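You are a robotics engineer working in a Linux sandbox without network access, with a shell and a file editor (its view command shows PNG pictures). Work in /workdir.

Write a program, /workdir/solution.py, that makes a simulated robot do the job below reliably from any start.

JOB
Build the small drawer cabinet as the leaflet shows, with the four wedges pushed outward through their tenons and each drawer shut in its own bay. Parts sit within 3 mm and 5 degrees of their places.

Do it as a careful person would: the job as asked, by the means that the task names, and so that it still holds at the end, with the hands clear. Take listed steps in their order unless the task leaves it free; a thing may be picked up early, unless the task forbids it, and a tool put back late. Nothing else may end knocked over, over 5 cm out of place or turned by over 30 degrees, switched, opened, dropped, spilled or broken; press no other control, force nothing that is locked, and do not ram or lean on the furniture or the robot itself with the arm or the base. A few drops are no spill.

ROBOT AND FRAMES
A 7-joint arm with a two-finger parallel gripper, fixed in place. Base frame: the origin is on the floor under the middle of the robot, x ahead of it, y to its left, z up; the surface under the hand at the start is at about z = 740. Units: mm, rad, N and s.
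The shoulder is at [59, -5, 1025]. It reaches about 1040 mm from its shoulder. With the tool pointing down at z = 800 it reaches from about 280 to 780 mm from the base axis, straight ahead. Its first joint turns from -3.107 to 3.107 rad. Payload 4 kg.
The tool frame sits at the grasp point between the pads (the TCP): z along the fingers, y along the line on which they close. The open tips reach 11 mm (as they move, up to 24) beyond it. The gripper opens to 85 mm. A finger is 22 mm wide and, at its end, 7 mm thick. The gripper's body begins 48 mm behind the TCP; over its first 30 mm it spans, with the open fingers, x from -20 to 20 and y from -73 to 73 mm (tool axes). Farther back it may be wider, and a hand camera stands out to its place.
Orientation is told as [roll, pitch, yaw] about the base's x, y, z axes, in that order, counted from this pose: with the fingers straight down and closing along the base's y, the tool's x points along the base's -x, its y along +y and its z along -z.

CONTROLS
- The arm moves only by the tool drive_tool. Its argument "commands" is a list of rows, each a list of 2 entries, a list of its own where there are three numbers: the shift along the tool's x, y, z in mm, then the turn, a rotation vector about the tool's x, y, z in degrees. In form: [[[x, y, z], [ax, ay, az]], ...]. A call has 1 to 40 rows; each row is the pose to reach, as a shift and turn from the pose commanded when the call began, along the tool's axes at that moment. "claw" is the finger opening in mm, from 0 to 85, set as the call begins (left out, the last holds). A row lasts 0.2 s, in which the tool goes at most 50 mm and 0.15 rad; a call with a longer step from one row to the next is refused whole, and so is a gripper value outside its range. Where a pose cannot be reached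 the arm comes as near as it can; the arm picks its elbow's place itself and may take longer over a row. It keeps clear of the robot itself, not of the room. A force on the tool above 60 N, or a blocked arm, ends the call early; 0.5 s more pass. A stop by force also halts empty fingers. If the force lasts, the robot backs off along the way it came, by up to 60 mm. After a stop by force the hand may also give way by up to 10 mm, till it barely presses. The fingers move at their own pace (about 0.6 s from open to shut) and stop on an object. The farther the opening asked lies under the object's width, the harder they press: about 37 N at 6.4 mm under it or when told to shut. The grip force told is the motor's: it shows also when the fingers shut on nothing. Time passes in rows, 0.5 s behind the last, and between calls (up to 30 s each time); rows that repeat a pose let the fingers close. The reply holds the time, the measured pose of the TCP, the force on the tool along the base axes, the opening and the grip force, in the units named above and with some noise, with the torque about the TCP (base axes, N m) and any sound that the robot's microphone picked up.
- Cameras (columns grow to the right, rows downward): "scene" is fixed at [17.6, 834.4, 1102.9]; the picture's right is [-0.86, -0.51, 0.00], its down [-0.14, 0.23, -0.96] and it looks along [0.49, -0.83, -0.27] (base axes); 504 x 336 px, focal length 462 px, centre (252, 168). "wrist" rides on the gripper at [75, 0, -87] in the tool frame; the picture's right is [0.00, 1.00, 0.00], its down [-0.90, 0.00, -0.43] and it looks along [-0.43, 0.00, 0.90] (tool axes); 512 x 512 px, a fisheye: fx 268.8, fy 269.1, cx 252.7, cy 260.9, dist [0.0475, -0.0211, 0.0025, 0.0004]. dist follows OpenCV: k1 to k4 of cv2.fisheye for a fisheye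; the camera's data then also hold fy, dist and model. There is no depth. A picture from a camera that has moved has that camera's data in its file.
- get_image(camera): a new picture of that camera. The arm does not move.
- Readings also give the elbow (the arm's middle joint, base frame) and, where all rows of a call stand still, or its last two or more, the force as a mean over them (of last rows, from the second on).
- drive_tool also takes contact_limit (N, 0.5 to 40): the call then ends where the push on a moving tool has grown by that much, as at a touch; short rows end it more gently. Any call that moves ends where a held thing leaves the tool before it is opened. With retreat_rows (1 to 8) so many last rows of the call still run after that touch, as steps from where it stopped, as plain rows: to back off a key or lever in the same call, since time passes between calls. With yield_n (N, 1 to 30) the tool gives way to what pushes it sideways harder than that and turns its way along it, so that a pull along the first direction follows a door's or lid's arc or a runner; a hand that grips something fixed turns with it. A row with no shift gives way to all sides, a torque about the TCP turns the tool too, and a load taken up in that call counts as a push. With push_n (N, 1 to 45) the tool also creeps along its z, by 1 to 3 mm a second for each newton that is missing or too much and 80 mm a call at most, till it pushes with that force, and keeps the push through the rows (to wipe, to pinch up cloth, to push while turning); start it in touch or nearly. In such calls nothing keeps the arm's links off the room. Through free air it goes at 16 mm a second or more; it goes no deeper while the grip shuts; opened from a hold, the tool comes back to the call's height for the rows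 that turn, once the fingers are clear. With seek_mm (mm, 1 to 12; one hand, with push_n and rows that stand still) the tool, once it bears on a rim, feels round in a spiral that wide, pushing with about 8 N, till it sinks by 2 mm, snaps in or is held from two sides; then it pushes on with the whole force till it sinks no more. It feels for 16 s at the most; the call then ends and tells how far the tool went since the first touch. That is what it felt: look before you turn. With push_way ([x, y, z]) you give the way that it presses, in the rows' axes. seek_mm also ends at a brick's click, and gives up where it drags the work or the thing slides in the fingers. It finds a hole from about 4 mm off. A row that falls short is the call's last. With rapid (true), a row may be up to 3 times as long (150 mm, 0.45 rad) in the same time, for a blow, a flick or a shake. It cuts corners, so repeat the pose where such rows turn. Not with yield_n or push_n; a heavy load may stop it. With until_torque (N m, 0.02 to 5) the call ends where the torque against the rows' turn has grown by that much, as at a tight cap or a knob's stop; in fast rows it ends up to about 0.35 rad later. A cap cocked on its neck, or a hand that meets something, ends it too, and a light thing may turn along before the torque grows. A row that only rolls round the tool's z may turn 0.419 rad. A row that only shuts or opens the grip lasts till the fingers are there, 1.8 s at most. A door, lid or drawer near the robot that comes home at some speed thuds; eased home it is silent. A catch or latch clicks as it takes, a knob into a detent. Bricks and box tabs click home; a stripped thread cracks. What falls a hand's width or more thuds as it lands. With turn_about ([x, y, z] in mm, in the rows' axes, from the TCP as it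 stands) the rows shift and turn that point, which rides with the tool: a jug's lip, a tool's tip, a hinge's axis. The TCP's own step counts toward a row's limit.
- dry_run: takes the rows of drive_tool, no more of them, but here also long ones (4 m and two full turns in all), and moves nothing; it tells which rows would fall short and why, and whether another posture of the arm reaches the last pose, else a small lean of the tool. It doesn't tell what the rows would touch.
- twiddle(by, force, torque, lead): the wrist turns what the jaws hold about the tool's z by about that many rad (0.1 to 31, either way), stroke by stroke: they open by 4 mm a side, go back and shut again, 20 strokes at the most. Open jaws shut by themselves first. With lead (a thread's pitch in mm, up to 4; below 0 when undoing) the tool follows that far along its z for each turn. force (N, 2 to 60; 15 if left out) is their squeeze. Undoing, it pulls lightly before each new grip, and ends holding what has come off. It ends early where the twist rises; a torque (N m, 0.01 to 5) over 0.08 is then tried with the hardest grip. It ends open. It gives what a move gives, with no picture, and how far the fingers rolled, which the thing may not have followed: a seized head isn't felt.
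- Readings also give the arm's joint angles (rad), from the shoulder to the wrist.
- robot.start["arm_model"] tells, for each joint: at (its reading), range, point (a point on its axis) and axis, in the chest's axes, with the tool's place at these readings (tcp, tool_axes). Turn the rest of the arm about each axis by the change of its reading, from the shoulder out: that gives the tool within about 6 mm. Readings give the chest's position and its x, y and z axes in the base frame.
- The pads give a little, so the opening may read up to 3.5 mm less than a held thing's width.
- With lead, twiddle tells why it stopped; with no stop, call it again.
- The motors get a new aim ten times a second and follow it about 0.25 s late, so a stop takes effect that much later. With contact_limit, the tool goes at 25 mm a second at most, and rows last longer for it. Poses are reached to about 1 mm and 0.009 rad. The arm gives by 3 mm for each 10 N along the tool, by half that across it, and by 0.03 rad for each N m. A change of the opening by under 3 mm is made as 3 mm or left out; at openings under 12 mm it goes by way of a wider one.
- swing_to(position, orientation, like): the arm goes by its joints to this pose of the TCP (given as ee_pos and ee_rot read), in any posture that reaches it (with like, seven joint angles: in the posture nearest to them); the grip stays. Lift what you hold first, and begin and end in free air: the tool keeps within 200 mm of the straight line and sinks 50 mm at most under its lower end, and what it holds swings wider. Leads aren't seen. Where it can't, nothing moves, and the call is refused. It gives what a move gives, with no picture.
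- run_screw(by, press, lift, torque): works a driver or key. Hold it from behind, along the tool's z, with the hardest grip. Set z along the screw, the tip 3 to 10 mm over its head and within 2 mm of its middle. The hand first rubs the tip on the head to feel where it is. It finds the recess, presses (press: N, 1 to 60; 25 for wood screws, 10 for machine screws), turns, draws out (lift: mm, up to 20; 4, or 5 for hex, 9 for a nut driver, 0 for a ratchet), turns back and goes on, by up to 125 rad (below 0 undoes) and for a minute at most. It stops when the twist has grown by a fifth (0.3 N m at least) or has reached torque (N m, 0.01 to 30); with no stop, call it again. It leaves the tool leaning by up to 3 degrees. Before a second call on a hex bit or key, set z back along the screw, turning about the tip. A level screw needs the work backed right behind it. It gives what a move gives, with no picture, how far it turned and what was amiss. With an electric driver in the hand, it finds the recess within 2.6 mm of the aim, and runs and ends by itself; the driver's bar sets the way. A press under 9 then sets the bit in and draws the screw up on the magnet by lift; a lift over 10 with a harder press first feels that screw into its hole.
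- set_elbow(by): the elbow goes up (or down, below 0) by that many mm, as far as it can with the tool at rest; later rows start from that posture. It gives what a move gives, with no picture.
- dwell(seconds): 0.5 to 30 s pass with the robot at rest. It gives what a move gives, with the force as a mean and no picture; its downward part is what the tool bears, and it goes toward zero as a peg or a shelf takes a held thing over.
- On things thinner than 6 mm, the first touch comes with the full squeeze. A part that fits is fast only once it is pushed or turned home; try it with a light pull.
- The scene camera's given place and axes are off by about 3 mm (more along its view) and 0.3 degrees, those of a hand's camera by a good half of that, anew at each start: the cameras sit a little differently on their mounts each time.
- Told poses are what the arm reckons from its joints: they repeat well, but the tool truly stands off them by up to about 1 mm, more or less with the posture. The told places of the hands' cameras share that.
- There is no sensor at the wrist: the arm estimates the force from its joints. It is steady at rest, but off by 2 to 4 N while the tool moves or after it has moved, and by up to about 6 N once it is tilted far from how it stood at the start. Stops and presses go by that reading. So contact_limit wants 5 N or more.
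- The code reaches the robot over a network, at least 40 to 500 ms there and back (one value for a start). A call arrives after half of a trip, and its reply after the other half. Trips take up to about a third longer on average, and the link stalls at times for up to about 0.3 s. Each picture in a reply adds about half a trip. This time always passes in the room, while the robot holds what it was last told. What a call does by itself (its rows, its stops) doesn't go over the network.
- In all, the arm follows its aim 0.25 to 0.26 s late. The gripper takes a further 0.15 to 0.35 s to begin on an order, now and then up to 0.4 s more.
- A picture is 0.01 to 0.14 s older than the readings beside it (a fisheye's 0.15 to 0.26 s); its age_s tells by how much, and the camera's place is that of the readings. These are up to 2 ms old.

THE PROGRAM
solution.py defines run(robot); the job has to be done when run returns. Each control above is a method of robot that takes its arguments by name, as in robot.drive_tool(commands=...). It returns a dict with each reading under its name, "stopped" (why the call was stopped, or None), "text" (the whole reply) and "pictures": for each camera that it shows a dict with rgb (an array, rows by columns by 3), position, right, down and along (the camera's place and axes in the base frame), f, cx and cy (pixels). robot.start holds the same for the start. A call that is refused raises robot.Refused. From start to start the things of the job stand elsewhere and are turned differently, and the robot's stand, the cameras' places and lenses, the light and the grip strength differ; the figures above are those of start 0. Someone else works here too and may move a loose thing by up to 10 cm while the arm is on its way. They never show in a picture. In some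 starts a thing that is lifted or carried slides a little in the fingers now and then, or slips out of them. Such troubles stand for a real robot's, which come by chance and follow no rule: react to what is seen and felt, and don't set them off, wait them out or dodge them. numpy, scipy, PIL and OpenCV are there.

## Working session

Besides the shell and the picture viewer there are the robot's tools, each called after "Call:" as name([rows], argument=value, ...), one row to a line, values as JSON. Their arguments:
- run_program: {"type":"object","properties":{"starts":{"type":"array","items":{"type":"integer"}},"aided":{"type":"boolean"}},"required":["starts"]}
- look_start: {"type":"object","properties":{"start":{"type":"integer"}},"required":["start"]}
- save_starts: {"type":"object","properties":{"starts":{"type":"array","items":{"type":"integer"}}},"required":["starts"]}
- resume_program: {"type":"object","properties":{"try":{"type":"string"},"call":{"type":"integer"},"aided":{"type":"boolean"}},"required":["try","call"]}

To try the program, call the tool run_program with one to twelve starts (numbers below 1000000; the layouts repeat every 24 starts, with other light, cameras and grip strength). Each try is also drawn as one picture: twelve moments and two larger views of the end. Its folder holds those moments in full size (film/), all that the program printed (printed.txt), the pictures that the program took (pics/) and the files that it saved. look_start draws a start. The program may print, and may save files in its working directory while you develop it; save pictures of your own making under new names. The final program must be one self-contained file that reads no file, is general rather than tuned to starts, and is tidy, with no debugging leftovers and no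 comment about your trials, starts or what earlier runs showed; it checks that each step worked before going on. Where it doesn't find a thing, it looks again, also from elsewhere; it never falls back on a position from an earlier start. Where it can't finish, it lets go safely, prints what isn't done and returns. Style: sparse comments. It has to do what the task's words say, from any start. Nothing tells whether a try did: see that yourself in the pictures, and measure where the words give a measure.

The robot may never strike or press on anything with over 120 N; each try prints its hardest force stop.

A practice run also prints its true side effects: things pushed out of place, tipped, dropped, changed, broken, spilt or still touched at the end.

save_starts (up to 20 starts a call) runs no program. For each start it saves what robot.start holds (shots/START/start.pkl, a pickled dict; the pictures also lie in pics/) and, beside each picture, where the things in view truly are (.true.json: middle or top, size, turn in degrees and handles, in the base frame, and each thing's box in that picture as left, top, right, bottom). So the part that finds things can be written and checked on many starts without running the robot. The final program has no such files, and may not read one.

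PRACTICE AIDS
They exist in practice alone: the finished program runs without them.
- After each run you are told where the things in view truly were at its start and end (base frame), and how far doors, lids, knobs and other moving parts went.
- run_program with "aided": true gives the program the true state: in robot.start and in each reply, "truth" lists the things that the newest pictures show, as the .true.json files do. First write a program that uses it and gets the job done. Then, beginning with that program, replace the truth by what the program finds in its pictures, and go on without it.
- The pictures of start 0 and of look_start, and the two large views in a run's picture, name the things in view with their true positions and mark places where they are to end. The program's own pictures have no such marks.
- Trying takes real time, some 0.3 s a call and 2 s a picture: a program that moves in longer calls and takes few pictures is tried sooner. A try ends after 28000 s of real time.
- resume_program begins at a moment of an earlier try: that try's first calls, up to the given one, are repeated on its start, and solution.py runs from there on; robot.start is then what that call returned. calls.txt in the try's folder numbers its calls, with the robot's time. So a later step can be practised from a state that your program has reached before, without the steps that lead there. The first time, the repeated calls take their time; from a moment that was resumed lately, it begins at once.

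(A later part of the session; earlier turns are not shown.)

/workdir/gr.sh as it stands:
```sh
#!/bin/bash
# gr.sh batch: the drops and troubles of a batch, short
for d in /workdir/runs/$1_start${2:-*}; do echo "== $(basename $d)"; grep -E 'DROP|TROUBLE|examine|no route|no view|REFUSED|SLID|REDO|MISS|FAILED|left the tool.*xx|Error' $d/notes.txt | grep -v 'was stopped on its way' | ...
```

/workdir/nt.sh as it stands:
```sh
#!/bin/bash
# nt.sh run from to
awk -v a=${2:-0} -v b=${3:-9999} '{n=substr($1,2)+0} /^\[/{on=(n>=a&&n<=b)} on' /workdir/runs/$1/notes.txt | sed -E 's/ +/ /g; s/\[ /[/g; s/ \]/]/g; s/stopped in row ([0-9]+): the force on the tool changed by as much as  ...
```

Call:
run_program(starts=[68,69,70,71,72,73,74,75,76,77,78,79])

```text
start 68: the program ran to its end; ended at 1397 s after 634 calls; force stops 0; side effects: none; picture: runs/050_start68/film.png
truly, at the start (base frame, mm): cabinet plinth middle [540.0, 285.0, 752.0], turned -43.0 degrees; left cabinet side middle [277.0, 605.0, 850.0], turned -45.0 degrees; right cabinet side middle [312.0, 570.0, 850.0], turned -45.0 degrees; white back panel middle [620.0, 366.0, 822.0], turned -45.0 degrees; brown divider middle [349.0, 533.0, 775.0], turned -45.0 degrees; brown divider middle [380.0, 502.0, 775.0], turned -45.0 degrees; brown divider middle [411.0, 471.0, 775.0], turned -45.0 degrees; brown divider middle [443.0, 440.0, 775.0], turned -45.0 degrees; lipped shelf middle [659.0, 10.0, 751.0], turned -45.0 degrees; lipped shelf middle [734.0, 94.0, 751.0], turned -50.0 degrees; crested top board middle [840.0, 185.0, 769.0], turned -54.0 degrees; dark wedge middle [361.0, 225.0, 748.0], turned -59.0 degrees; dark wedge middle [387.0, 296.0, 748.0], turned 162.0 degrees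; dark wedge middle [522.0, 165.0, 748.0], turned -53.0 degrees; dark wedge middle [466.0, 189.0, 748.0], turned 74.0 degrees; blue drawer middle [151.0, 575.0, 760.0], turned -27.0 degrees
truly, at the end (base frame, mm): cabinet plinth middle [572.0, 284.0, 752.0], turned -28.0 degrees; left cabinet side middle [479.0, 332.0, 850.0], turned -28.0 degrees; right cabinet side middle [666.0, 235.0, 850.0], turned -28.0 degrees; lipped shelf middle [570.0, 279.0, 872.0], turned -28.0 degrees; lipped shelf middle [570.0, 279.0, 817.0], turned -28.0 degrees; crested top board middle [572.0, 283.0, 945.0], turned -28.0 degrees; dark wedge middle [491.0, 348.0, 936.0], turned 152.0 degrees; dark wedge middle [473.0, 312.0, 936.0], turned 152.0 degrees; dark wedge middle [651.0, 219.0, 936.0], turned -28.0 degrees; dark wedge middle [671.0, 255.0, 936.0], turned -28.0 degrees; blue drawer middle [506.0, 303.0, 784.0], turned -27.0 degrees; red drawer middle [568.0, 272.0, 784.0], turned -28.0 degrees; yellow drawer middle [628.0, 240.0, 784.0], turned -27.0 degrees

start 69: the program ran to its end; ended at 1351 s after 525 calls; force stops 0; side effects: none; picture: runs/050_start69/film.png
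truly, at the start (base frame, mm): cabinet plinth middle [638.0, 242.0, 752.0], turned -45.0 degrees; left cabinet side middle [383.0, 570.0, 850.0], turned -45.0 degrees; right cabinet side middle [419.0, 535.0, 850.0], turned -45.0 degrees; white back panel middle [726.0, 330.0, 822.0], turned -45.0 degrees; brown divider middle [455.0, 498.0, 775.0], turned -45.0 degrees; brown divider middle [486.0, 467.0, 775.0], turned -45.0 degrees; brown divider middle [518.0, 436.0, 775.0], turned -45.0 degrees; brown divider middle [549.0, 404.0, 775.0], turned -45.0 degrees; lipped shelf middle [762.0, -39.0, 751.0], turned 127.0 degrees; lipped shelf middle [834.0, 65.0, 751.0], turned -49.0 degrees; crested top board middle [957.0, 110.0, 769.0], turned -45.0 degrees; dark wedge middle [748.0, 470.0, 748.0], turned 179.0 degrees; dark wedge middle [585.0, 170.0, 748.0], turned 153.0 degrees; dark wedge middle [703.0, 293.0, 748.0], turned -48.0 degrees; dark wedge middle [612.0, 88.0, 748.0], turned 167.0 degrees; blue drawer middle [275.0, 505.0, 760.0], turned 87.0 degrees
truly, at the end (base frame, mm): cabinet plinth middle [655.0, 224.0, 752.0], turned -45.0 degrees; left cabinet side middle [580.0, 298.0, 850.0], turned -45.0 degrees; right cabinet side middle [729.0, 149.0, 850.0], turned -45.0 degrees; brown divider middle [652.0, 222.0, 891.0], turned -45.0 degrees; brown divider middle [653.0, 222.0, 836.0], turned -45.0 degrees; lipped shelf middle [650.0, 219.0, 872.0], turned -45.0 degrees; lipped shelf middle [650.0, 219.0, 817.0], turned -45.0 degrees; crested top board middle [654.0, 223.0, 945.0], turned -45.0 degrees; dark wedge middle [568.0, 282.0, 936.0], turned 135.0 degrees; dark wedge middle [740.0, 166.0, 936.0], turned -44.0 degrees; dark wedge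 middle [711.0, 138.0, 936.0], turned -45.0 degrees; dark wedge middle [596.0, 310.0, 936.0], turned 135.0 degrees; blue drawer middle [596.0, 264.0, 784.0], turned -45.0 degrees; red drawer middle [644.0, 214.0, 784.0], turned -45.0 degrees; yellow drawer middle [692.0, 165.0, 784.0], turned -45.0 degrees

start 70: the program ran to its end; ended at 1398 s after 564 calls; force stops 0; side effects: none; picture: runs/050_start70/film.png
truly, at the start (base frame, mm): cabinet plinth middle [565.0, 211.0, 752.0], turned -45.0 degrees; left cabinet side middle [277.0, 535.0, 850.0], turned -45.0 degrees; right cabinet side middle [312.0, 499.0, 850.0], turned -45.0 degrees; white back panel middle [620.0, 295.0, 822.0], turned -45.0 degrees; brown divider middle [349.0, 463.0, 775.0], turned -45.0 degrees; brown divider middle [380.0, 431.0, 775.0], turned -45.0 degrees; brown divider middle [411.0, 400.0, 775.0], turned -45.0 degrees; brown divider middle [443.0, 369.0, 775.0], turned -45.0 degrees; lipped shelf middle [692.0, -89.0, 751.0], turned -39.0 degrees; lipped shelf middle [736.0, 17.0, 751.0], turned -45.0 degrees; crested top board middle [834.0, 85.0, 769.0], turned -45.0 degrees; dark wedge middle [475.0, 79.0, 748.0], turned -71.0 degrees; dark wedge middle [356.0, 223.0, 748.0], turned -53.0 degrees; dark wedge middle [414.0, 152.0, 748.0], turned -101.0 degrees; dark wedge middle [563.0, -11.0, 748.0], turned -51.0 degrees; blue drawer middle [293.0, 303.0, 760.0], turned -79.0 degrees
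truly, at the end (base frame, mm): cabinet plinth middle [545.0, 191.0, 752.0], turned -25.0 degrees; left cabinet side middle [450.0, 236.0, 850.0], turned -25.0 degrees; right cabinet side middle [641.0, 147.0, 850.0], turned -25.0 degrees; lipped shelf middle [543.0, 187.0, 872.0], turned -25.0 degrees; lipped shelf middle [543.0, 187.0, 817.0], turned -25.0 degrees; crested top board middle [545.0, 192.0, 945.0], turned -25.0 degrees; dark wedge middle [647.0, 167.0, 936.0], turned -25.0 degrees; dark wedge middle [629.0, 131.0, 936.0], turned -25.0 degrees; dark wedge middle [461.0, 253.0, 936.0], turned 155.0 degrees; dark wedge middle [444.0, 217.0, 936.0], turned 155.0 degrees; blue drawer middle [478.0, 210.0, 784.0], turned -25.0 degrees; red drawer middle [540.0, 181.0, 784.0], turned -25.0 degrees; yellow drawer middle [603.0, 151.0, 784.0], turned -25.0 degrees

start 71: the program ran to its end; ended at 1537 s after 604 calls; force stops 0; side effects: none; picture: runs/050_start71/film.png
truly, at the start (base frame, mm): cabinet plinth middle [572.0, 241.0, 752.0], turned 138.0 degrees; left cabinet side middle [348.0, 605.0, 850.0], turned -45.0 degrees; right cabinet side middle [383.0, 570.0, 850.0], turned -45.0 degrees; white back panel middle [691.0, 366.0, 822.0], turned -45.0 degrees; brown divider middle [420.0, 533.0, 775.0], turned -45.0 degrees; brown divider middle [451.0, 502.0, 775.0], turned -45.0 degrees; brown divider middle [482.0, 471.0, 775.0], turned -45.0 degrees; brown divider middle [513.0, 440.0, 775.0], turned -45.0 degrees; lipped shelf middle [739.0, 19.0, 751.0], turned -45.0 degrees; lipped shelf middle [807.0, 87.0, 751.0], turned -45.0 degrees; crested top board middle [943.0, 138.0, 769.0], turned 142.0 degrees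; dark wedge middle [406.0, 260.0, 748.0], turned -159.0 degrees; dark wedge middle [364.0, 445.0, 748.0], turned -16.0 degrees; dark wedge middle [650.0, 311.0, 748.0], turned -2.0 degrees; dark wedge middle [738.0, 231.0, 748.0], turned 83.0 degrees; blue drawer middle [432.0, 731.0, 760.0], turned 68.0 degrees
truly, at the end (base frame, mm): cabinet plinth middle [571.0, 240.0, 752.0], turned -15.0 degrees; left cabinet side middle [469.0, 267.0, 850.0], turned -15.0 degrees; right cabinet side middle [673.0, 213.0, 851.0], turned -15.0 degrees; lipped shelf middle [570.0, 236.0, 818.0], turned -15.0 degrees; lipped shelf middle [570.0, 236.0, 873.0], turned -15.0 degrees; crested top board middle [571.0, 241.0, 945.0], turned 165.0 degrees; dark wedge middle [467.0, 248.0, 936.0], turned 165.0 degrees; dark wedge middle [665.0, 195.0, 936.0], turned -15.0 degrees; dark wedge middle [676.0, 234.0, 936.0], turned -15.0 degrees; dark wedge middle [478.0, 286.0, 936.0], turned 165.0 degrees; blue drawer middle [501.0, 247.0, 784.0], turned -15.0 degrees; red drawer middle [568.0, 229.0, 784.0], turned -15.0 degrees; yellow drawer middle [635.0, 211.0, 784.0], turned -15.0 degrees

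start 72: the program ran to its end; ended at 1307 s after 530 calls; force stops 0; side effects: none; picture: runs/050_start72/film.png
truly, at the start (base frame, mm): cabinet plinth middle [522.0, -30.0, 752.0], turned -90.0 degrees; left cabinet side middle [574.0, 382.0, 850.0], turned -90.0 degrees; right cabinet side middle [574.0, 332.0, 850.0], turned -90.0 degrees; white back panel middle [647.0, -30.0, 822.0], turned -90.0 degrees; brown divider middle [574.0, 280.0, 775.0], turned -90.0 degrees; brown divider middle [574.0, 236.0, 775.0], turned -90.0 degrees; brown divider middle [574.0, 192.0, 775.0], turned -90.0 degrees; brown divider middle [574.0, 148.0, 775.0], turned -90.0 degrees; lipped shelf middle [433.0, -275.0, 751.0], turned 92.0 degrees; lipped shelf middle [548.0, -369.0, 751.0], turned 88.0 degrees; crested top board middle [662.0, -288.0, 769.0], turned -91.0 degrees; dark wedge middle [410.0, 36.0, 748.0], turned 96.0 degrees; dark wedge middle [725.0, 121.0, 748.0], turned -51.0 degrees; dark wedge middle [395.0, -30.0, 748.0], turned 23.0 degrees; dark wedge middle [600.0, -9.0, 748.0], turned -88.0 degrees; blue drawer middle [474.0, 407.0, 760.0], turned 176.0 degrees
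truly, at the end (base frame, mm): cabinet plinth middle [502.0, -55.0, 752.0], turned -50.0 degrees; left cabinet side middle [435.0, 26.0, 850.0], turned -50.0 degrees; right cabinet side middle [569.0, -136.0, 850.0], turned -50.0 degrees; white back panel middle [530.0, -31.0, 840.0], turned -50.0 degrees; lipped shelf middle [497.0, -59.0, 817.0], turned -50.0 degrees; crested top board middle [501.0, -56.0, 945.0], turned -50.0 degrees; dark wedge middle [452.0, 35.0, 936.0], turned 130.0 degrees; dark wedge middle [551.0, -147.0, 936.0], turned -50.0 degrees; dark wedge middle [421.0, 11.0, 936.0], turned 130.0 degrees; dark wedge middle [582.0, -121.0, 936.0], turned -50.0 degrees; blue drawer middle [447.0, -10.0, 784.0], turned -50.0 degrees; red drawer middle [493.0, -63.0, 784.0], turned -50.0 degrees; yellow drawer middle [536.0, -116.0, 784.0], turned -50.0 degrees

start 73: the program ran to its end; ended at 1186 s after 468 calls; force stops 0; side effects: none; picture: runs/050_start73/film.png
truly, at the start (base frame, mm): cabinet plinth middle [546.0, 126.0, 752.0], turned -44.0 degrees; left cabinet side middle [277.0, 464.0, 850.0], turned -45.0 degrees; right cabinet side middle [312.0, 429.0, 850.0], turned -45.0 degrees; white back panel middle [620.0, 224.0, 822.0], turned -45.0 degrees; brown divider middle [349.0, 392.0, 775.0], turned -45.0 degrees; brown divider middle [380.0, 361.0, 775.0], turned -45.0 degrees; brown divider middle [411.0, 330.0, 775.0], turned -45.0 degrees; brown divider middle [443.0, 298.0, 775.0], turned -45.0 degrees; lipped shelf middle [685.0, -150.0, 751.0], turned -40.0 degrees; lipped shelf middle [736.0, -54.0, 751.0], turned -45.0 degrees; crested top board middle [833.0, 27.0, 769.0], turned -45.0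 degrees; dark wedge middle [388.0, 212.0, 748.0], turned 125.0 degrees; dark wedge middle [443.0, 83.0, 748.0], turned -60.0 degrees; dark wedge middle [479.0, 14.0, 748.0], turned 48.0 degrees; dark wedge middle [560.0, -66.0, 748.0], turned -145.0 degrees; blue drawer middle [176.0, 436.0, 760.0], turned -134.0 degrees
truly, at the end (base frame, mm): cabinet plinth middle [580.0, 153.0, 752.0], turned -48.0 degrees; left cabinet side middle [509.0, 231.0, 851.0], turned -47.0 degrees; right cabinet side middle [653.0, 73.0, 851.0], turned -48.0 degrees; white back panel middle [607.0, 179.0, 840.0], turned -48.0 degrees; brown divider middle [347.0, 389.0, 782.0], turned -44.0 degrees; lipped shelf middle [576.0, 144.0, 872.0], turned -48.0 degrees; lipped shelf middle [577.0, 148.0, 818.0], turned -47.0 degrees; crested top board middle [833.0, 27.0, 769.0], turned -45.0 degrees; dark wedge middle [388.0, 212.0, 748.0], turned 125.0 degrees; dark wedge middle [531.0, -29.0, 748.0], turned -165.0 degrees; dark wedge middle [479.0, 14.0, 748.0], turned 48.0 degrees; dark wedge middle [560.0, -66.0, 748.0], turned -145.0 degrees; blue drawer middle [176.0, 436.0, 760.0], turned -134.0 degrees; red drawer middle [657.0, 376.0, 760.0], turned 8.0 degrees; yellow drawer middle [283.0, 228.0, 760.0], turned -46.0 degrees
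Stopped: a side does not stand upright. Not done: upper divider, top, wedge, wedge, wedge, wedge, blue drawer, red drawer, yellow drawer

start 74: the program ran to its end; ended at 1324 s after 498 calls; force stops 0; side effects: none; picture: runs/050_start74/film.png
truly, at the start (base frame, mm): cabinet plinth middle [532.0, 277.0, 752.0], turned -45.0 degrees; left cabinet side middle [277.0, 605.0, 850.0], turned -45.0 degrees; right cabinet side middle [312.0, 570.0, 850.0], turned -45.0 degrees; white back panel middle [620.0, 366.0, 822.0], turned -45.0 degrees; brown divider middle [349.0, 533.0, 775.0], turned -45.0 degrees; brown divider middle [380.0, 502.0, 775.0], turned -45.0 degrees; brown divider middle [411.0, 471.0, 775.0], turned -45.0 degrees; brown divider middle [443.0, 440.0, 775.0], turned -45.0 degrees; lipped shelf middle [711.0, -64.0, 751.0], turned 127.0 degrees; lipped shelf middle [723.0, 97.0, 751.0], turned -45.0 degrees; crested top board middle [859.0, 125.0, 769.0], turned -45.0 degrees; dark wedge middle [575.0, 348.0, 748.0], turned 139.0 degrees; dark wedge middle [614.0, 67.0, 748.0], turned -20.0 degrees; dark wedge middle [428.0, 225.0, 748.0], turned -27.0 degrees; dark wedge middle [507.0, 120.0, 748.0], turned -35.0 degrees; blue drawer middle [166.0, 554.0, 760.0], turned -148.0 degrees
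truly, at the end (base frame, mm): cabinet plinth middle [532.0, 277.0, 752.0], turned -25.0 degrees; left cabinet side middle [436.0, 322.0, 850.0], turned -25.0 degrees; right cabinet side middle [628.0, 234.0, 850.0], turned -25.0 degrees; lipped shelf middle [530.0, 273.0, 872.0], turned -25.0 degrees; lipped shelf middle [530.0, 273.0, 817.0], turned -25.0 degrees; crested top board middle [532.0, 278.0, 945.0], turned -25.0 degrees; dark wedge middle [447.0, 339.0, 936.0], turned 155.0 degrees; dark wedge middle [617.0, 217.0, 936.0], turned -25.0 degrees; dark wedge middle [430.0, 303.0, 936.0], turned 155.0 degrees; dark wedge middle [633.0, 253.0, 936.0], turned -25.0 degrees; blue drawer middle [465.0, 296.0, 784.0], turned -25.0 degrees; red drawer middle [528.0, 266.0, 784.0], turned -25.0 degrees; yellow drawer middle [590.0, 238.0, 784.0], turned -25.0 degrees

start 75: the program ran to its end; ended at 1195 s after 542 calls; force stops 0; side effects: none; picture: runs/050_start75/film.png
truly, at the start (base frame, mm): cabinet plinth middle [583.0, 216.0, 752.0], turned -46.0 degrees; left cabinet side middle [312.0, 499.0, 850.0], turned -45.0 degrees; right cabinet side middle [348.0, 464.0, 850.0], turned -45.0 degrees; white back panel middle [655.0, 260.0, 822.0], turned -45.0 degrees; brown divider middle [385.0, 427.0, 775.0], turned -45.0 degrees; brown divider middle [416.0, 396.0, 775.0], turned -45.0 degrees; brown divider middle [447.0, 365.0, 775.0], turned -45.0 degrees; brown divider middle [478.0, 334.0, 775.0], turned -45.0 degrees; lipped shelf middle [758.0, -166.0, 751.0], turned 146.0 degrees; lipped shelf middle [794.0, -5.0, 751.0], turned -43.0 degrees; crested top board middle [917.0, 78.0, 769.0], turned -38.0 degrees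; dark wedge middle [542.0, 83.0, 748.0], turned 149.0 degrees; dark wedge middle [473.0, 72.0, 748.0], turned -84.0 degrees; dark wedge middle [773.0, 278.0, 748.0], turned -38.0 degrees; dark wedge middle [636.0, -69.0, 748.0], turned 147.0 degrees; blue drawer middle [204.0, 362.0, 760.0], turned 154.0 degrees
truly, at the end (base frame, mm): cabinet plinth middle [621.0, 185.0, 752.0], turned -47.0 degrees; left cabinet side middle [548.0, 261.0, 850.0], turned -47.0 degrees; right cabinet side middle [693.0, 108.0, 850.0], turned -47.0 degrees; lipped shelf middle [617.0, 181.0, 817.0], turned -47.0 degrees; lipped shelf middle [617.0, 181.0, 872.0], turned -46.0 degrees; crested top board middle [621.0, 185.0, 945.0], turned -47.0 degrees; dark wedge middle [706.0, 124.0, 936.0], turned -46.0 degrees; dark wedge middle [565.0, 272.0, 936.0], turned 134.0 degrees; dark wedge middle [536.0, 245.0, 936.0], turned 133.0 degrees; dark wedge middle [677.0, 97.0, 936.0], turned -47.0 degrees; blue drawer middle [565.0, 227.0, 784.0], turned -46.0 degrees; red drawer middle [612.0, 176.0, 784.0], turned -47.0 degrees; yellow drawer middle [660.0, 126.0, 784.0], turned -47.0 degrees

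start 76: the program ran to its end; ended at 1459 s after 583 calls; force stops 0; side effects: none; picture: runs/050_start76/film.png
truly, at the start (base frame, mm): cabinet plinth middle [614.0, 230.0, 752.0], turned 128.0 degrees; left cabinet side middle [383.0, 570.0, 850.0], turned -45.0 degrees; right cabinet side middle [419.0, 535.0, 850.0], turned -45.0 degrees; white back panel middle [726.0, 330.0, 822.0], turned -45.0 degrees; brown divider middle [455.0, 498.0, 775.0], turned -45.0 degrees; brown divider middle [486.0, 467.0, 775.0], turned -45.0 degrees; brown divider middle [518.0, 436.0, 775.0], turned -45.0 degrees; brown divider middle [549.0, 405.0, 775.0], turned -45.0 degrees; lipped shelf middle [756.0, -25.0, 751.0], turned -54.0 degrees; lipped shelf middle [849.0, 59.0, 751.0], turned -44.0 degrees; crested top board middle [939.0, 133.0, 769.0], turned -45.0 degrees; dark wedge middle [533.0, 161.0, 748.0], turned -62.0 degrees; dark wedge middle [735.0, 242.0, 748.0], turned 136.0 degrees; dark wedge middle [856.0, 372.0, 748.0], turned -142.0 degrees; dark wedge middle [602.0, 81.0, 748.0], turned 160.0 degrees; blue drawer middle [282.0, 460.0, 760.0], turned -116.0 degrees
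truly, at the end (base frame, mm): cabinet plinth middle [580.0, 234.0, 752.0], turned -34.0 degrees; left cabinet side middle [493.0, 294.0, 851.0], turned -34.0 degrees; right cabinet side middle [667.0, 175.0, 850.0], turned -34.0 degrees; lipped shelf middle [577.0, 230.0, 818.0], turned -34.0 degrees; lipped shelf middle [577.0, 231.0, 873.0], turned -34.0 degrees; crested top board middle [580.0, 235.0, 945.0], turned -34.0 degrees; dark wedge middle [509.0, 307.0, 936.0], turned 146.0 degrees; dark wedge middle [653.0, 161.0, 936.0], turned -34.0 degrees; dark wedge middle [484.0, 277.0, 936.0], turned 146.0 degrees; dark wedge middle [676.0, 194.0, 936.0], turned -35.0 degrees; blue drawer middle [516.0, 264.0, 784.0], turned -34.0 degrees; red drawer middle [573.0, 225.0, 784.0], turned -34.0 degrees; yellow drawer middle [630.0, 186.0, 784.0], turned -34.0 degrees

start 77: the program ran to its end; ended at 1184 s after 474 calls; force stops 0; side effects: none; picture: runs/050_start77/film.png
truly, at the start (base frame, mm): cabinet plinth middle [583.0, 243.0, 752.0], turned -61.0 degrees; left cabinet side middle [312.0, 570.0, 850.0], turned -45.0 degrees; right cabinet side middle [348.0, 535.0, 850.0], turned -45.0 degrees; white back panel middle [655.0, 330.0, 822.0], turned -45.0 degrees; brown divider middle [385.0, 498.0, 775.0], turned -45.0 degrees; brown divider middle [416.0, 467.0, 775.0], turned -45.0 degrees; brown divider middle [447.0, 436.0, 775.0], turned -45.0 degrees; brown divider middle [478.0, 405.0, 775.0], turned -45.0 degrees; lipped shelf middle [703.0, -20.0, 751.0], turned -45.0 degrees; lipped shelf middle [769.0, 53.0, 751.0], turned -45.0 degrees; crested top board middle [899.0, 91.0, 769.0], turned -42.0 degrees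; dark wedge middle [524.0, 44.0, 748.0], turned -38.0 degrees; dark wedge middle [502.0, 123.0, 748.0], turned -68.0 degrees; dark wedge middle [430.0, 218.0, 748.0], turned -113.0 degrees; blue drawer middle [190.0, 566.0, 760.0], turned 49.0 degrees; red drawer middle [256.0, 440.0, 760.0], turned -101.0 degrees
truly, at the end (base frame, mm): cabinet plinth middle [582.0, 243.0, 752.0], turned -35.0 degrees; left cabinet side middle [496.0, 303.0, 851.0], turned -35.0 degrees; right cabinet side middle [668.0, 182.0, 851.0], turned -35.0 degrees; brown divider middle [581.0, 240.0, 891.0], turned -35.0 degrees; brown divider middle [581.0, 240.0, 836.0], turned -35.0 degrees; lipped shelf middle [578.0, 237.0, 873.0], turned -35.0 degrees; lipped shelf middle [579.0, 237.0, 818.0], turned -35.0 degrees; crested top board middle [582.0, 242.0, 945.0], turned -35.0 degrees; dark wedge middle [654.0, 167.0, 936.0], turned -35.0 degrees; dark wedge middle [488.0, 283.0, 936.0], turned 145.0 degrees; dark wedge middle [676.0, 200.0, 936.0], turned -35.0 degrees; dark wedge middle [510.0, 317.0, 936.0], turned 145.0 degrees; blue drawer middle [518.0, 272.0, 784.0], turned -35.0 degrees; red drawer middle [574.0, 232.0, 784.0], turned -35.0 degrees; yellow drawer middle [631.0, 193.0, 784.0], turned -34.0 degrees

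start 78: the program ran to its end; ended at 1220 s after 491 calls; force stops 0; side effects: none; picture: runs/050_start78/film.png
truly, at the start (base frame, mm): cabinet plinth middle [551.0, 256.0, 752.0], turned -38.0 degrees; left cabinet side middle [277.0, 605.0, 850.0], turned -45.0 degrees; right cabinet side middle [312.0, 570.0, 850.0], turned -45.0 degrees; white back panel middle [620.0, 366.0, 822.0], turned -45.0 degrees; brown divider middle [349.0, 533.0, 775.0], turned -45.0 degrees; brown divider middle [380.0, 502.0, 775.0], turned -45.0 degrees; brown divider middle [411.0, 471.0, 775.0], turned -45.0 degrees; brown divider middle [443.0, 440.0, 775.0], turned -45.0 degrees; lipped shelf middle [651.0, -1.0, 751.0], turned -47.0 degrees; lipped shelf middle [784.0, 36.0, 751.0], turned -33.0 degrees; crested top board middle [890.0, 128.0, 769.0], turned 135.0 degrees; dark wedge middle [569.0, 516.0, 748.0], turned 108.0 degrees; dark wedge middle [514.0, 121.0, 748.0], turned -58.0 degrees; dark wedge middle [435.0, 210.0, 748.0], turned 128.0 degrees; blue drawer middle [155.0, 532.0, 760.0], turned -87.0 degrees; red drawer middle [286.0, 425.0, 760.0], turned -40.0 degrees
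truly, at the end (base frame, mm): cabinet plinth middle [551.0, 260.0, 752.0], turned -39.0 degrees; left cabinet side middle [468.0, 326.0, 850.0], turned -39.0 degrees; right cabinet side middle [633.0, 194.0, 850.0], turned -38.0 degrees; brown divider middle [550.0, 258.0, 891.0], turned -38.0 degrees; brown divider middle [550.0, 259.0, 836.0], turned -38.0 degrees; lipped shelf middle [548.0, 256.0, 817.0], turned -38.0 degrees; lipped shelf middle [547.0, 256.0, 872.0], turned -38.0 degrees; crested top board middle [551.0, 260.0, 945.0], turned 142.0 degrees; dark wedge middle [458.0, 308.0, 936.0], turned 142.0 degrees; dark wedge middle [483.0, 340.0, 936.0], turned 142.0 degrees; dark wedge middle [642.0, 213.0, 936.0], turned -38.0 degrees; dark wedge middle [618.0, 180.0, 936.0], turned -38.0 degrees; blue drawer middle [489.0, 294.0, 784.0], turned -39.0 degrees; red drawer middle [543.0, 251.0, 784.0], turned -38.0 degrees; yellow drawer middle [597.0, 208.0, 784.0], turned -39.0 degrees

start 79: the program ran to its end; ended at 2018 s after 562 calls; force stops 0; side effects: none; picture: runs/050_start79/film.png
truly, at the start (base frame, mm): cabinet plinth middle [301.0, 314.0, 752.0], turned 141.0 degrees; left cabinet side middle [65.0, 676.0, 850.0], turned -45.0 degrees; right cabinet side middle [100.0, 641.0, 850.0], turned -45.0 degrees; white back panel middle [408.0, 436.0, 822.0], turned -45.0 degrees; brown divider middle [137.0, 604.0, 775.0], turned -45.0 degrees; brown divider middle [168.0, 573.0, 775.0], turned -45.0 degrees; brown divider middle [199.0, 542.0, 775.0], turned -45.0 degrees; brown divider middle [230.0, 511.0, 775.0], turned -45.0 degrees; lipped shelf middle [460.0, 72.0, 751.0], turned -46.0 degrees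; lipped shelf middle [536.0, 162.0, 751.0], turned -49.0 degrees; crested top board middle [651.0, 246.0, 769.0], turned -53.0 degrees; dark wedge middle [141.0, 409.0, 748.0], turned -104.0 degrees; dark wedge middle [47.0, 404.0, 748.0], turned 132.0 degrees; dark wedge middle [200.0, 278.0, 748.0], turned -28.0 degrees; dark wedge middle [451.0, 293.0, 748.0], turned -34.0 degrees; blue drawer middle [-99.0, 601.0, 760.0], turned -110.0 degrees
truly, at the end (base frame, mm): cabinet plinth middle [303.0, 315.0, 752.0], turned -95.0 degrees; left cabinet side middle [313.0, 420.0, 850.0], turned -95.0 degrees; right cabinet side middle [293.0, 210.0, 850.0], turned -96.0 degrees; brown divider middle [301.0, 315.0, 836.0], turned -96.0 degrees; brown divider middle [303.0, 350.0, 781.0], turned -95.0 degrees; brown divider middle [297.0, 281.0, 781.0], turned 85.0 degrees; lipped shelf middle [298.0, 316.0, 872.0], turned -95.0 degrees; lipped shelf middle [298.0, 315.0, 817.0], turned -95.0 degrees; crested top board middle [303.0, 315.0, 945.0], turned 84.0 degrees; dark wedge middle [333.0, 415.0, 936.0], turned 84.0 degrees; dark wedge middle [273.0, 215.0, 936.0], turned -96.0 degrees; dark wedge middle [293.0, 419.0, 936.0], turned 84.0 degrees; dark wedge middle [313.0, 211.0, 936.0], turned -95.0 degrees; blue drawer middle [298.0, 385.0, 784.0], turned -96.0 degrees; red drawer middle [291.0, 316.0, 784.0], turned -95.0 degrees; yellow drawer middle [285.0, 248.0, 784.0], turned -96.0 degrees
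Stopped: no view of the plinth. Not done: the last check
```

```bash
cd /workdir; tail -qn1 runs/050_*/notes.txt | tr '\n' ' '; echo; W=120 ./gr.sh 050 | grep -v "no route\|examine" | head -70; grep -h FELT runs/050_*/notes.txt | cut -c1-100
```

```text
[635 1397] wall 3573 cpu 225 [526 1350] wall 2973 cpu 157 [565 1398] wall 3586 cpu 272 [605 1537] wall 3779 cpu 337 [531 1307] wall 3074 cpu 242 [469 1186] wall 2746 cpu 245 [499 1324] wall 2962 cpu 148 [543 1194] wall 2939 cpu 204 [584 1459] wall 3530 cpu 320 [475 1184] wall 2875 cpu 141 [492 1220] wall 2798 cpu 218 [563 2018] wall 5117 cpu 1681 
== 050_start68
[419 910] MISS True 0.23555823390257097
[430 934] MISS True 0.12268985550370494
[441 959] MISS True 0.4805531715152592
[452 983] MISS True 0.4622488165956058
[463 1007] MISS False 0.09407812680253669
[474 1033] MISS True 0.19871592478817704
[485 1058] MISS False 0.39720051476863955
[489 1069] TROUBLE the red drawer does not go in 
[511 1113] MISS True 0.24811622747773854
[522 1138] MISS True 0.2968815136622854
[533 1163] MISS True 0.19985404402591053
[544 1188] MISS True 0.03093487331621434
[555 1213] MISS True 0.5247019595577599
[606 1324] REDO
== 050_start69
[421 1064] MISS False -0.20371197214465495
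== 050_start70
[32 73] TROUBLE the plinth has moved 
[396 933] REFUSED it found no way there; nothing moved
[408 978] REFUSED it found no way there; nothing moved
[428 1046] TROUBLE the arm finds no way 
== 050_start71
[31 86] TROUBLE the plinth has slipped out 
[241 685] TROUBLE the shelf has slipped out 
== 050_start72
[463 1089] REFUSED it found no way there; nothing moved
== 050_start73
[232 575] TROUBLE the shelf has slipped out 
[272 679] MISS False 0.6910829228677055
[314 818] REDO
[322 837] MISS False 0.2589113881519466
[340 891] REDO
[348 909] MISS False -0.15436242411272502
[350 914] TROUBLE a side leans 
[354 925] TROUBLE (early) 8.348164863655938
[406 1040] TROUBLE a side does not stand upright 
[467 1179] FAILED a side does not stand upright
== 050_start74
[471 1250] REDO
== 050_start75
[121 269] TROUBLE something has been moved 
[183 404] MISS False -0.1215838879241351
[197 435] MISS False -0.34390381264278064
[202 449] TROUBLE a side leans 
== 050_start76
[22 44] no view
[64 175] TROUBLE the plinth does not lie flat 
[84 246] TROUBLE the plinth has moved 
[298 795] TROUBLE the divider has slipped out 
== 050_start77
== 050_start78
[374 873] REFUSED it found no way there; nothing moved
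[394 947] TROUBLE the arm finds no way 
[398 978] REFUSED it found no way there; nothing moved
== 050_start79
[293 750] no view
[392 1004] TROUBLE the arm finds no way 
[398 1035] TROUBLE the arm finds no way 
[404 1065] TROUBLE the arm finds no way 
[511 1330] no view
[518 1415] TROUBLE no view of the shelf 
[518 1415] no view
[524 1504] TROUBLE no view of the plinth 
[524 1504] no view
[530 1587] TROUBLE no view of the plinth 
[530 1587] no view
[536 1669] TROUBLE no view of the plinth 
[536 1669] no view
[542 1751] TROUBLE no view of the plinth 
[118 277] FELT [-0.74 -1.49 -6.45] [0.35 0.57 1.32] 
[137 367] FELT [-0.32 -1.11 -6.04] [0.79 0.99 0.81] 
[151 391] FELT [-0.04 -0.37 -6.58] [0.02 0.09 1.46] 
[210 612] FELT [ 0.17  0.16 -6.09] [ 0.14 -0.04  1.41] 
[125 318] FELT [ 1.49  1.13 -9.77] [0.2  0.85 0.  ] 
[308 802] FELT [ 0.19 -3.17 -0.05] [ 0.27  2.44 -3.3 ] 
[334 874] FELT [ 0.84 -1.44 -0.98] [-4.35  0.89 -3.56] 
[205 602] FELT [-1.12  1.28 -7.28] [ 0.22 -4.05 -1.6 ] 
[142 390] FELT [ 0.2  -0.97 -6.59] [0.32 1.3  0.34] 
[127 304] FELT [-1.82  2.81 -7.12] [ 1.01 -2.94  2.08] 
```

```bash
cd /workdir && for r in 70:394:430 72:458:466 78:370:400 79:388:412 79:505:520; do IFS=: read s a b <<<"$r"; echo "-- $s"; W=170 ./nt.sh 050_start$s $a $b | grep "untwist\|REFUSED\|no route\|no view\|TROUBLE\|stop\|==\|elbow" | head -14; done
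```

```text
-- 70
[394 930] untwist [490.74 585.16 1210.3 132.43 48.51 174.67] [0.97 0.35 0 1.45 -2.8 -0.25 -0.96] 200
[395 933] untwist [468.09 599.35 1205.78 132.21 46.64 179.04] [0.97 0.35 0 1.45 0 0.25 2.53] 200
[396 933] REFUSED it found no way there; nothing moved
[397 938] untwist [444.84 515.03 1182.68 171.24 40.9 -146.21] [0.92 0.3 -0.08 1.31 -2.95 -0.82 -0.42] 200
[398 940] untwist [475.82 594.58 1207.15 157.42 60.34 -152.44] [0.98 0.35 0 1.45 -2.95 -0.25 -0.42] 200
[399 943] untwist [463.07 602.73 1205.78 156.02 59.68 -151.15] [0.98 0.35 0 1.45 0 0.25 2.91] 200
[400 943] REFUSED it found no way there; nothing moved
[401 953] untwist [416.81 463 1119.25 173.23 34.34 -141.86] [0.22 0.4 -1.04 1.5 -2.5 -0.88 -0.7] 200
[402 956] untwist [530.33 558.35 1220.91 179.83 65.6 -136.12] [0.93 0.35 0 1.45 -2.5 -0.25 -0.7] 200
[403 960] untwist [490.73 583.28 1205.78 164.82 61.45 -143.73] [0.93 0.35 0 1.45 0 0.25 3.] 200
[404 960] REFUSED it found no way there; nothing moved
[404 960] no route [429.33 104.48 803.3 -180 23.89 -114.96] [0.91 0.35 -0.04 1.46 -2.42 -0.25 -0.77]
[405 974] untwist [442.97 462.69 1188.63 174.84 41.85 -137.63] [0.74 0.2 -0.18 1.44 -3.06 -0.77 -0.16] 200
[406 976] untwist [509.19 569.3 1206.01 171.46 62.25 -138.7] [0.91 0.35 0 1.45 -3.06 -0.25 -0.16] 200
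-- 72
[459 1055] no route [445.5 -191.15 803.2 -180 24.01 -140.36] [0.81 0.51 0.18 2.36 -1.36 -0.19 -2.48]
[460 1084] untwist [606.09 276.05 1167.29 163.95 31.54 172.31] [0.32 0.31 -0.27 1.29 -2.91 -0.96 -0.68] 200
[461 1086] untwist [702.28 337.71 1207.98 140.55 53.93 159.94] [0.51 0.35 0 1.45 -2.91 -0.25 -0.68] 200
[462 1089] untwist [693.11 353.23 1205.99 139.76 52.84 162.34] [0.51 0.35 0 1.45 0 0.25 2.69] 200
[463 1089] REFUSED it found no way there; nothing moved
[464 1095] untwist [622.51 311.42 1182.75 172.98 41.12 -166.78] [0.49 0.3 -0.08 1.31 -2.98 -0.82 -0.35] 200
[465 1098] untwist [685.45 367.31 1207 161.75 61.18 -171.85] [0.55 0.35 0 1.45 -2.98 -0.25 -0.35] 200
[466 1100] untwist [678.43 378.33 1205.99 160.38 60.69 -170.88] [0.55 0.35 0 1.45 0 0.25 2.96] 200
-- 78
[370 835] no route [470.63 159.24 803.7 180 24.01 -128.56] [1.25 0.55 0.1 2.22 -1.19 -0.07 -2.24]
[371 867] untwist [446.1 486.64 1142.03 -177.02 33.88 -132.4] [0.53 0.41 -0.69 1.3 -2.59 -1 -0.46] 196.21598466602708
[372 870] untwist [540.83 547.41 1217.04 -164.28 63.75 -119.01] [0.9 0.35 0 1.45 -2.59 -0.25 -0.46] 200
[373 873] untwist [507.44 570.44 1205.96 -164.81 61.46 -111.06] [0.9 0.35 0 1.45 0 0.25 -3.] 200
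[374 873] REFUSED it found no way there; nothing moved
[375 878] untwist [487.47 478.79 1181.91 179.85 42.05 -133.56] [0.69 0.3 -0.24 1.32 -2.97 -0.79 -0.15] 200
[376 880] untwist [544.44 539.81 1207.04 -176.03 62.69 -129.17] [0.86 0.35 0 1.45 -2.97 -0.25 -0.15] 200
[377 882] untwist [534.14 548.44 1205.96 -164.81 61.46 -113.79] [0.86 0.35 0 1.45 0 0.25 -3.] 200
[378 882] REFUSED it found no way there; nothing moved
[379 891] untwist [461.92 408.28 1162.22 170.87 37.97 -142.18] [-0.04 0.3 -1.04 1.5 -2.8 -0.81 -0.32] 180.7983961750231
[380 894] untwist [561.3 525.67 1210.3 -174.4 63.29 -130.72] [0.84 0.35 0 1.45 -2.8 -0.25 -0.32] 200
[381 898] untwist [541.17 542.28 1205.96 -164.81 61.46 -114.53] [0.84 0.35 0 1.45 0 0.25 -3.] 200
[382 898] REFUSED it found no way there; nothing moved
[383 916] untwist [477.47 431.34 1190.2 175.87 41.92 -138.36] [0.52 0.21 -0.34 1.43 -3.06 -0.78 -0.11] 200
-- 79
[390 992] == blue drawer [-121.2 609.96 771.22 2.79 -0.42] 74 0
[390 992] no route [-121.2 609.96 816.22 180 24 159.91] [1.78 1.1 -0.44 0.83 0.65 1.54 0.72]
[392 1004] TROUBLE the arm finds no way ['build', 'take', 'go']
[396 1022] == blue drawer [-121.18 610.35 771.22 2.79 -0.42] 74 0
[396 1022] no route [-121.18 610.35 816.22 180 24 159.99] [1.87 1.17 0.15 0.6 -0.12 1.73 0.05]
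[398 1035] TROUBLE the arm finds no way ['build', 'take', 'go']
[402 1052] no route [-118.37 609.1 815.88 180 18 159.88] [1.88 1.17 0.19 0.6 -0.15 1.73 0.06]
[404 1065] TROUBLE the arm finds no way ['build', 'choose', 'fetch', 'carry', 'take', 'go']
[408 1084] no route [-92.21 599.81 813.43 180 0 -20.12] [1.85 1.17 0.08 0.6 -0.07 1.73 0.03]
-- 79
[511 1330] elbow 95 95 [1.44 1.09 -0.96 1.96 1.16 1.88 3.06] [1.44 1.09 -0.96 1.96 1.16 1.88 3.06] [0.17 0.03 0.12 -0.06 -0.01 -0.02]
[511 1330] no view
[512 1360] stop None off 302.1 35.0 [-0.9 -1.5 0.4] [1.26 1.14 -1.23 1.98 1.21 2.05 3.06]
[513 1367] stop None off 339.9 35.9 [-0.3 -1.5 -0.2] [1.25 1.14 -1.23 1.99 1.21 2.05 3.06]
[514 1372] stop None off 275.2 35.5 [-0.1 -1.5 -1.1] [1.24 1.12 -1.24 2 1.21 2.04 3.06]
[515 1373] elbow 147 147 [1.24 1.12 -1.24 2 1.21 2.04 3.06] [1.24 1.12 -1.24 2 1.21 2.04 3.06] [-0.14 0.01 -0.02 0 0 0.]
[515 1373] no view
[516 1404] stop None off 293.2 35.2 [0.8 -0.5 -1.1] [1.23 1.12 -1.26 2.01 1.21 2.05 3.06]
[517 1410] stop None off 331.5 34.9 [0.2 -0.9 -0.7] [1.22 1.12 -1.27 2.01 1.21 2.05 3.07]
[518 1415] stop None off 268.4 34.8 [-0.3 -0.9 -0.5] [1.21 1.11 -1.28 2.02 1.2 2.05 3.07]
[518 1415] TROUBLE no view of the shelf ['build', 'secure', 'is_seated', 'overlook', 'watch']
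[518 1415] no view
[519 1446] stop None off 286.7 34.7 [-0.2 -2.2 0.4] [1.2 1.1 -1.28 2.03 1.2 2.04 3.06]
[520 1454] stop None off 326.2 34.8 [-0.4 -2.2 0.1] [1.2 1.1 -1.28 2.03 1.2 2.04 3.06]
```

```bash
cd /workdir && W=170 ./nt.sh 050_start68 408 432 | grep -v "route\|follow\|elbow"; W=170 ./nt.sh 050_start68 556 580 | grep "pushed\|ready\|seated\|held"; grep "pushed" runs/050_start68/notes.txt | tail -16 | cut -c1-110
```

```text
[411 890] gripped red drawer gap 58.3 off [0.51 0.06 0.35 0.07 -0.01 -0.11] F [-0.1 -0.2 0.4]
[412 892] room 8.874126235458078
[414 904] held red drawer 0.78 0.79 205 [-0.05 1.27 0.02 0.36 0.03 -0.01] [-0.05 1.55 0.01 0.5 0.03 -0.] nominal 
[414 904] cabinet 0.58 0.6 82 [0.29 -0.15 0.11 0.] [0.57 -0.7 -0.11] 
[416 906] held red drawer 0.8 0.81 205 [-0.04 1.66 0.28 0.97 0.04 -0.02] [-0.04 1.88 0.25 1.09 0.04 -0.02] nominal 
[416 906] cabinet 0.57 0.6 86 [0.58 -0.22 0.04 0.01] [1.06 -1.15 0.01] 
[417 907] ready red drawer [-0.09 0.21 -0.18 -0.01 -0.17 -0.06] F [3.1 -0.4 -3.]
[419 910] held red drawer 0.8 0.8 205 [-0.04 1.4 0.24 0.72 0.01 -0.02] [-0.03 1.58 0.22 0.83 0.02 -0.02] nominal 
[419 910] cabinet 0.45 0.52 117 [0.45 0.35 0.16 0.05] [1.39 2.2 0.78] 
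[419 910] pushed True F [-0.6 -3.9 -2.9] missing [-1.42 3.8 0.42] lean [0.03 0.09 0.1] 
[419 910] MISS True 0.23555823390257097
[423 921] overlook 0.54 1097 [0.68 2.5 0.84] 
[423 921] room 8.390202703605471
[425 928] held red drawer 0.8 0.82 205 [-0.07 1.27 0.11 0.43 0.02 0.] [-0.06 1.92 0.34 1.19 0.04 -0.] nominal 
[425 928] cabinet 0.57 0.59 79 [0.48 -0.23 -0.02 0.01] [0.89 -0.9 -0.12] 
[427 930] held red drawer 0.84 0.84 205 [-0.05 1.65 0.34 1 0.02 0.] [-0.06 1.87 0.3 1.11 0.03 0.] nominal 
[427 930] cabinet 0.56 0.56 77 [0.33 -0.06 0.15 0.02] [0.45 -0.31 0.08] 
[428 931] ready red drawer [0 0.33 0.08 0.07 -0.08 -0.05] F [2.7 -1.1 -4.8]
[430 934] held red drawer 0.76 0.81 205 [-0.05 1.47 0.32 0.87 -0.02 0.] [-0.06 1.75 0.35 1.12 0.01 0.01] nominal 
[430 934] cabinet 0.44 0.59 116 [0.13 0.37 0.16 -0.04] [0.7 2.85 0.87] 
[430 934] pushed True F [-0.6 -4.1 -2.] missing [-1.19 3.15 0.48] lean [0.05 0.02 0.05] 
[430 934] MISS True 0.12268985550370494
[561 1232] held red drawer 0.78 0.8 205 [-0.04 0.38 0.89 0.98 -0.01 0.01] [-0.03 0.81 1.05 1.66 -0.02 0.02] nominal 
[563 1233] held red drawer 0.82 0.83 205 [-0.04 0.6 1.06 1.39 -0.02 0.02] [-0.04 0.68 1.04 1.55 -0.02 0.02] nominal 
[564 1235] ready red drawer [-0.47 -0 -0.57 0.02 -0.07 -0.27] F [1.9 -0.3 -1.8]
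[566 1238] held red drawer 0.81 0.81 188 [-0.07 0.44 1.05 1.18 -0.02 0.03] [-0.07 0.51 1.07 1.33 -0.03 0.04] nominal 
[566 1238] pushed True F [2 -3.1 -2.5] missing [-0.48 0.61 -0.15] lean [-0.04 0.06 0.04] 
[568 1240] held red drawer 0.75 0.78 132 [-0.05 0.2 0.82 0.82 0 -0.01] [-0.06 0.31 1.13 1.28 0 -0.] nominal 
[568 1240] pushed True F [2.5 -0.5 -4.] missing [-0.18 1.22 0.03] lean [-0.01 0.01 0.] 
[575 1254] seated red drawer 0.89 0.74 41 [0.86 0.22 0.17 0.05 -0.02 0.15] [0.85 -1.24 -0.09 0.15 -0 0.17] 
[419 910] pushed True F [-0.6 -3.9 -2.9] missing [-1.42  3.8   0.42] lean [0.03 0.09 0.1 ] 
[430 934] pushed True F [-0.6 -4.1 -2. ] missing [-1.19  3.15  0.48] lean [0.05 0.02 0.05] 
[441 959] pushed True F [ 0.2 -3.4 -3.9] missing [-0.88  3.92  0.79] lean [0.25 0.04 0.18] 
[452 983] pushed True F [-0.6 -3.7 -2.2] missing [-1.01  3.89  0.31] lean [0.08 0.12 0.15] 
[463 1007] pushed True F [-0.1 -5.1 -3.1] missing [-1.36  2.69 -0.4 ] lean [-0.05 -0.06 -0.08] 
[474 1033] pushed True F [-0.5 -5.1 -1. ] missing [0.26 4.28 0.16] lean [0.13 0.11 0.17] 
[485 1058] pushed True F [ 0.7 -5.7 -4.4] missing [-1.58  2.92  0.13] lean [-0.03 -0.02 -0.04] 
[511 1113] pushed True F [-0.8 -5.4 -1.6] missing [-0.6   3.48  0.12] lean [-0.01  0.01  0.  ] 
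[522 1138] pushed True F [ 0.2 -5.7 -2.5] missing [-0.82  4.55  0.72] lean [0.17 0.13 0.19] 
[533 1163] pushed True F [-1.5 -5.8 -2. ] missing [-0.62  4.55  0.04] lean [0.09 0.11 0.14] 
[544 1188] pushed False F [ 2.  -2.5 -3.4] missing [-0.14  6.18 -0.02] lean [0.07 0.06 0.09] 
[555 1213] pushed False F [ 0.4 -2.2 -5.9] missing [-0.74  6.27  1.03] lean [0.18 0.13 0.2 ] 
[566 1238] pushed True F [ 2.  -3.1 -2.5] missing [-0.48  0.61 -0.15] lean [-0.04  0.06  0.04] 
[568 1240] pushed True F [ 2.5 -0.5 -4. ] missing [-0.18  1.22  0.03] lean [-0.01  0.01  0.  ] 
[590 1292] pushed True F [ 2.3  0.1 -1.8] missing [0.36 0.69 0.42] lean [0.12 0.03 0.08] 
[592 1294] pushed True F [ 1.8 -0.3 -1.1] missing [-0.86  1.52 -0.27] lean [-0.01  0.01  0.  ] 
```

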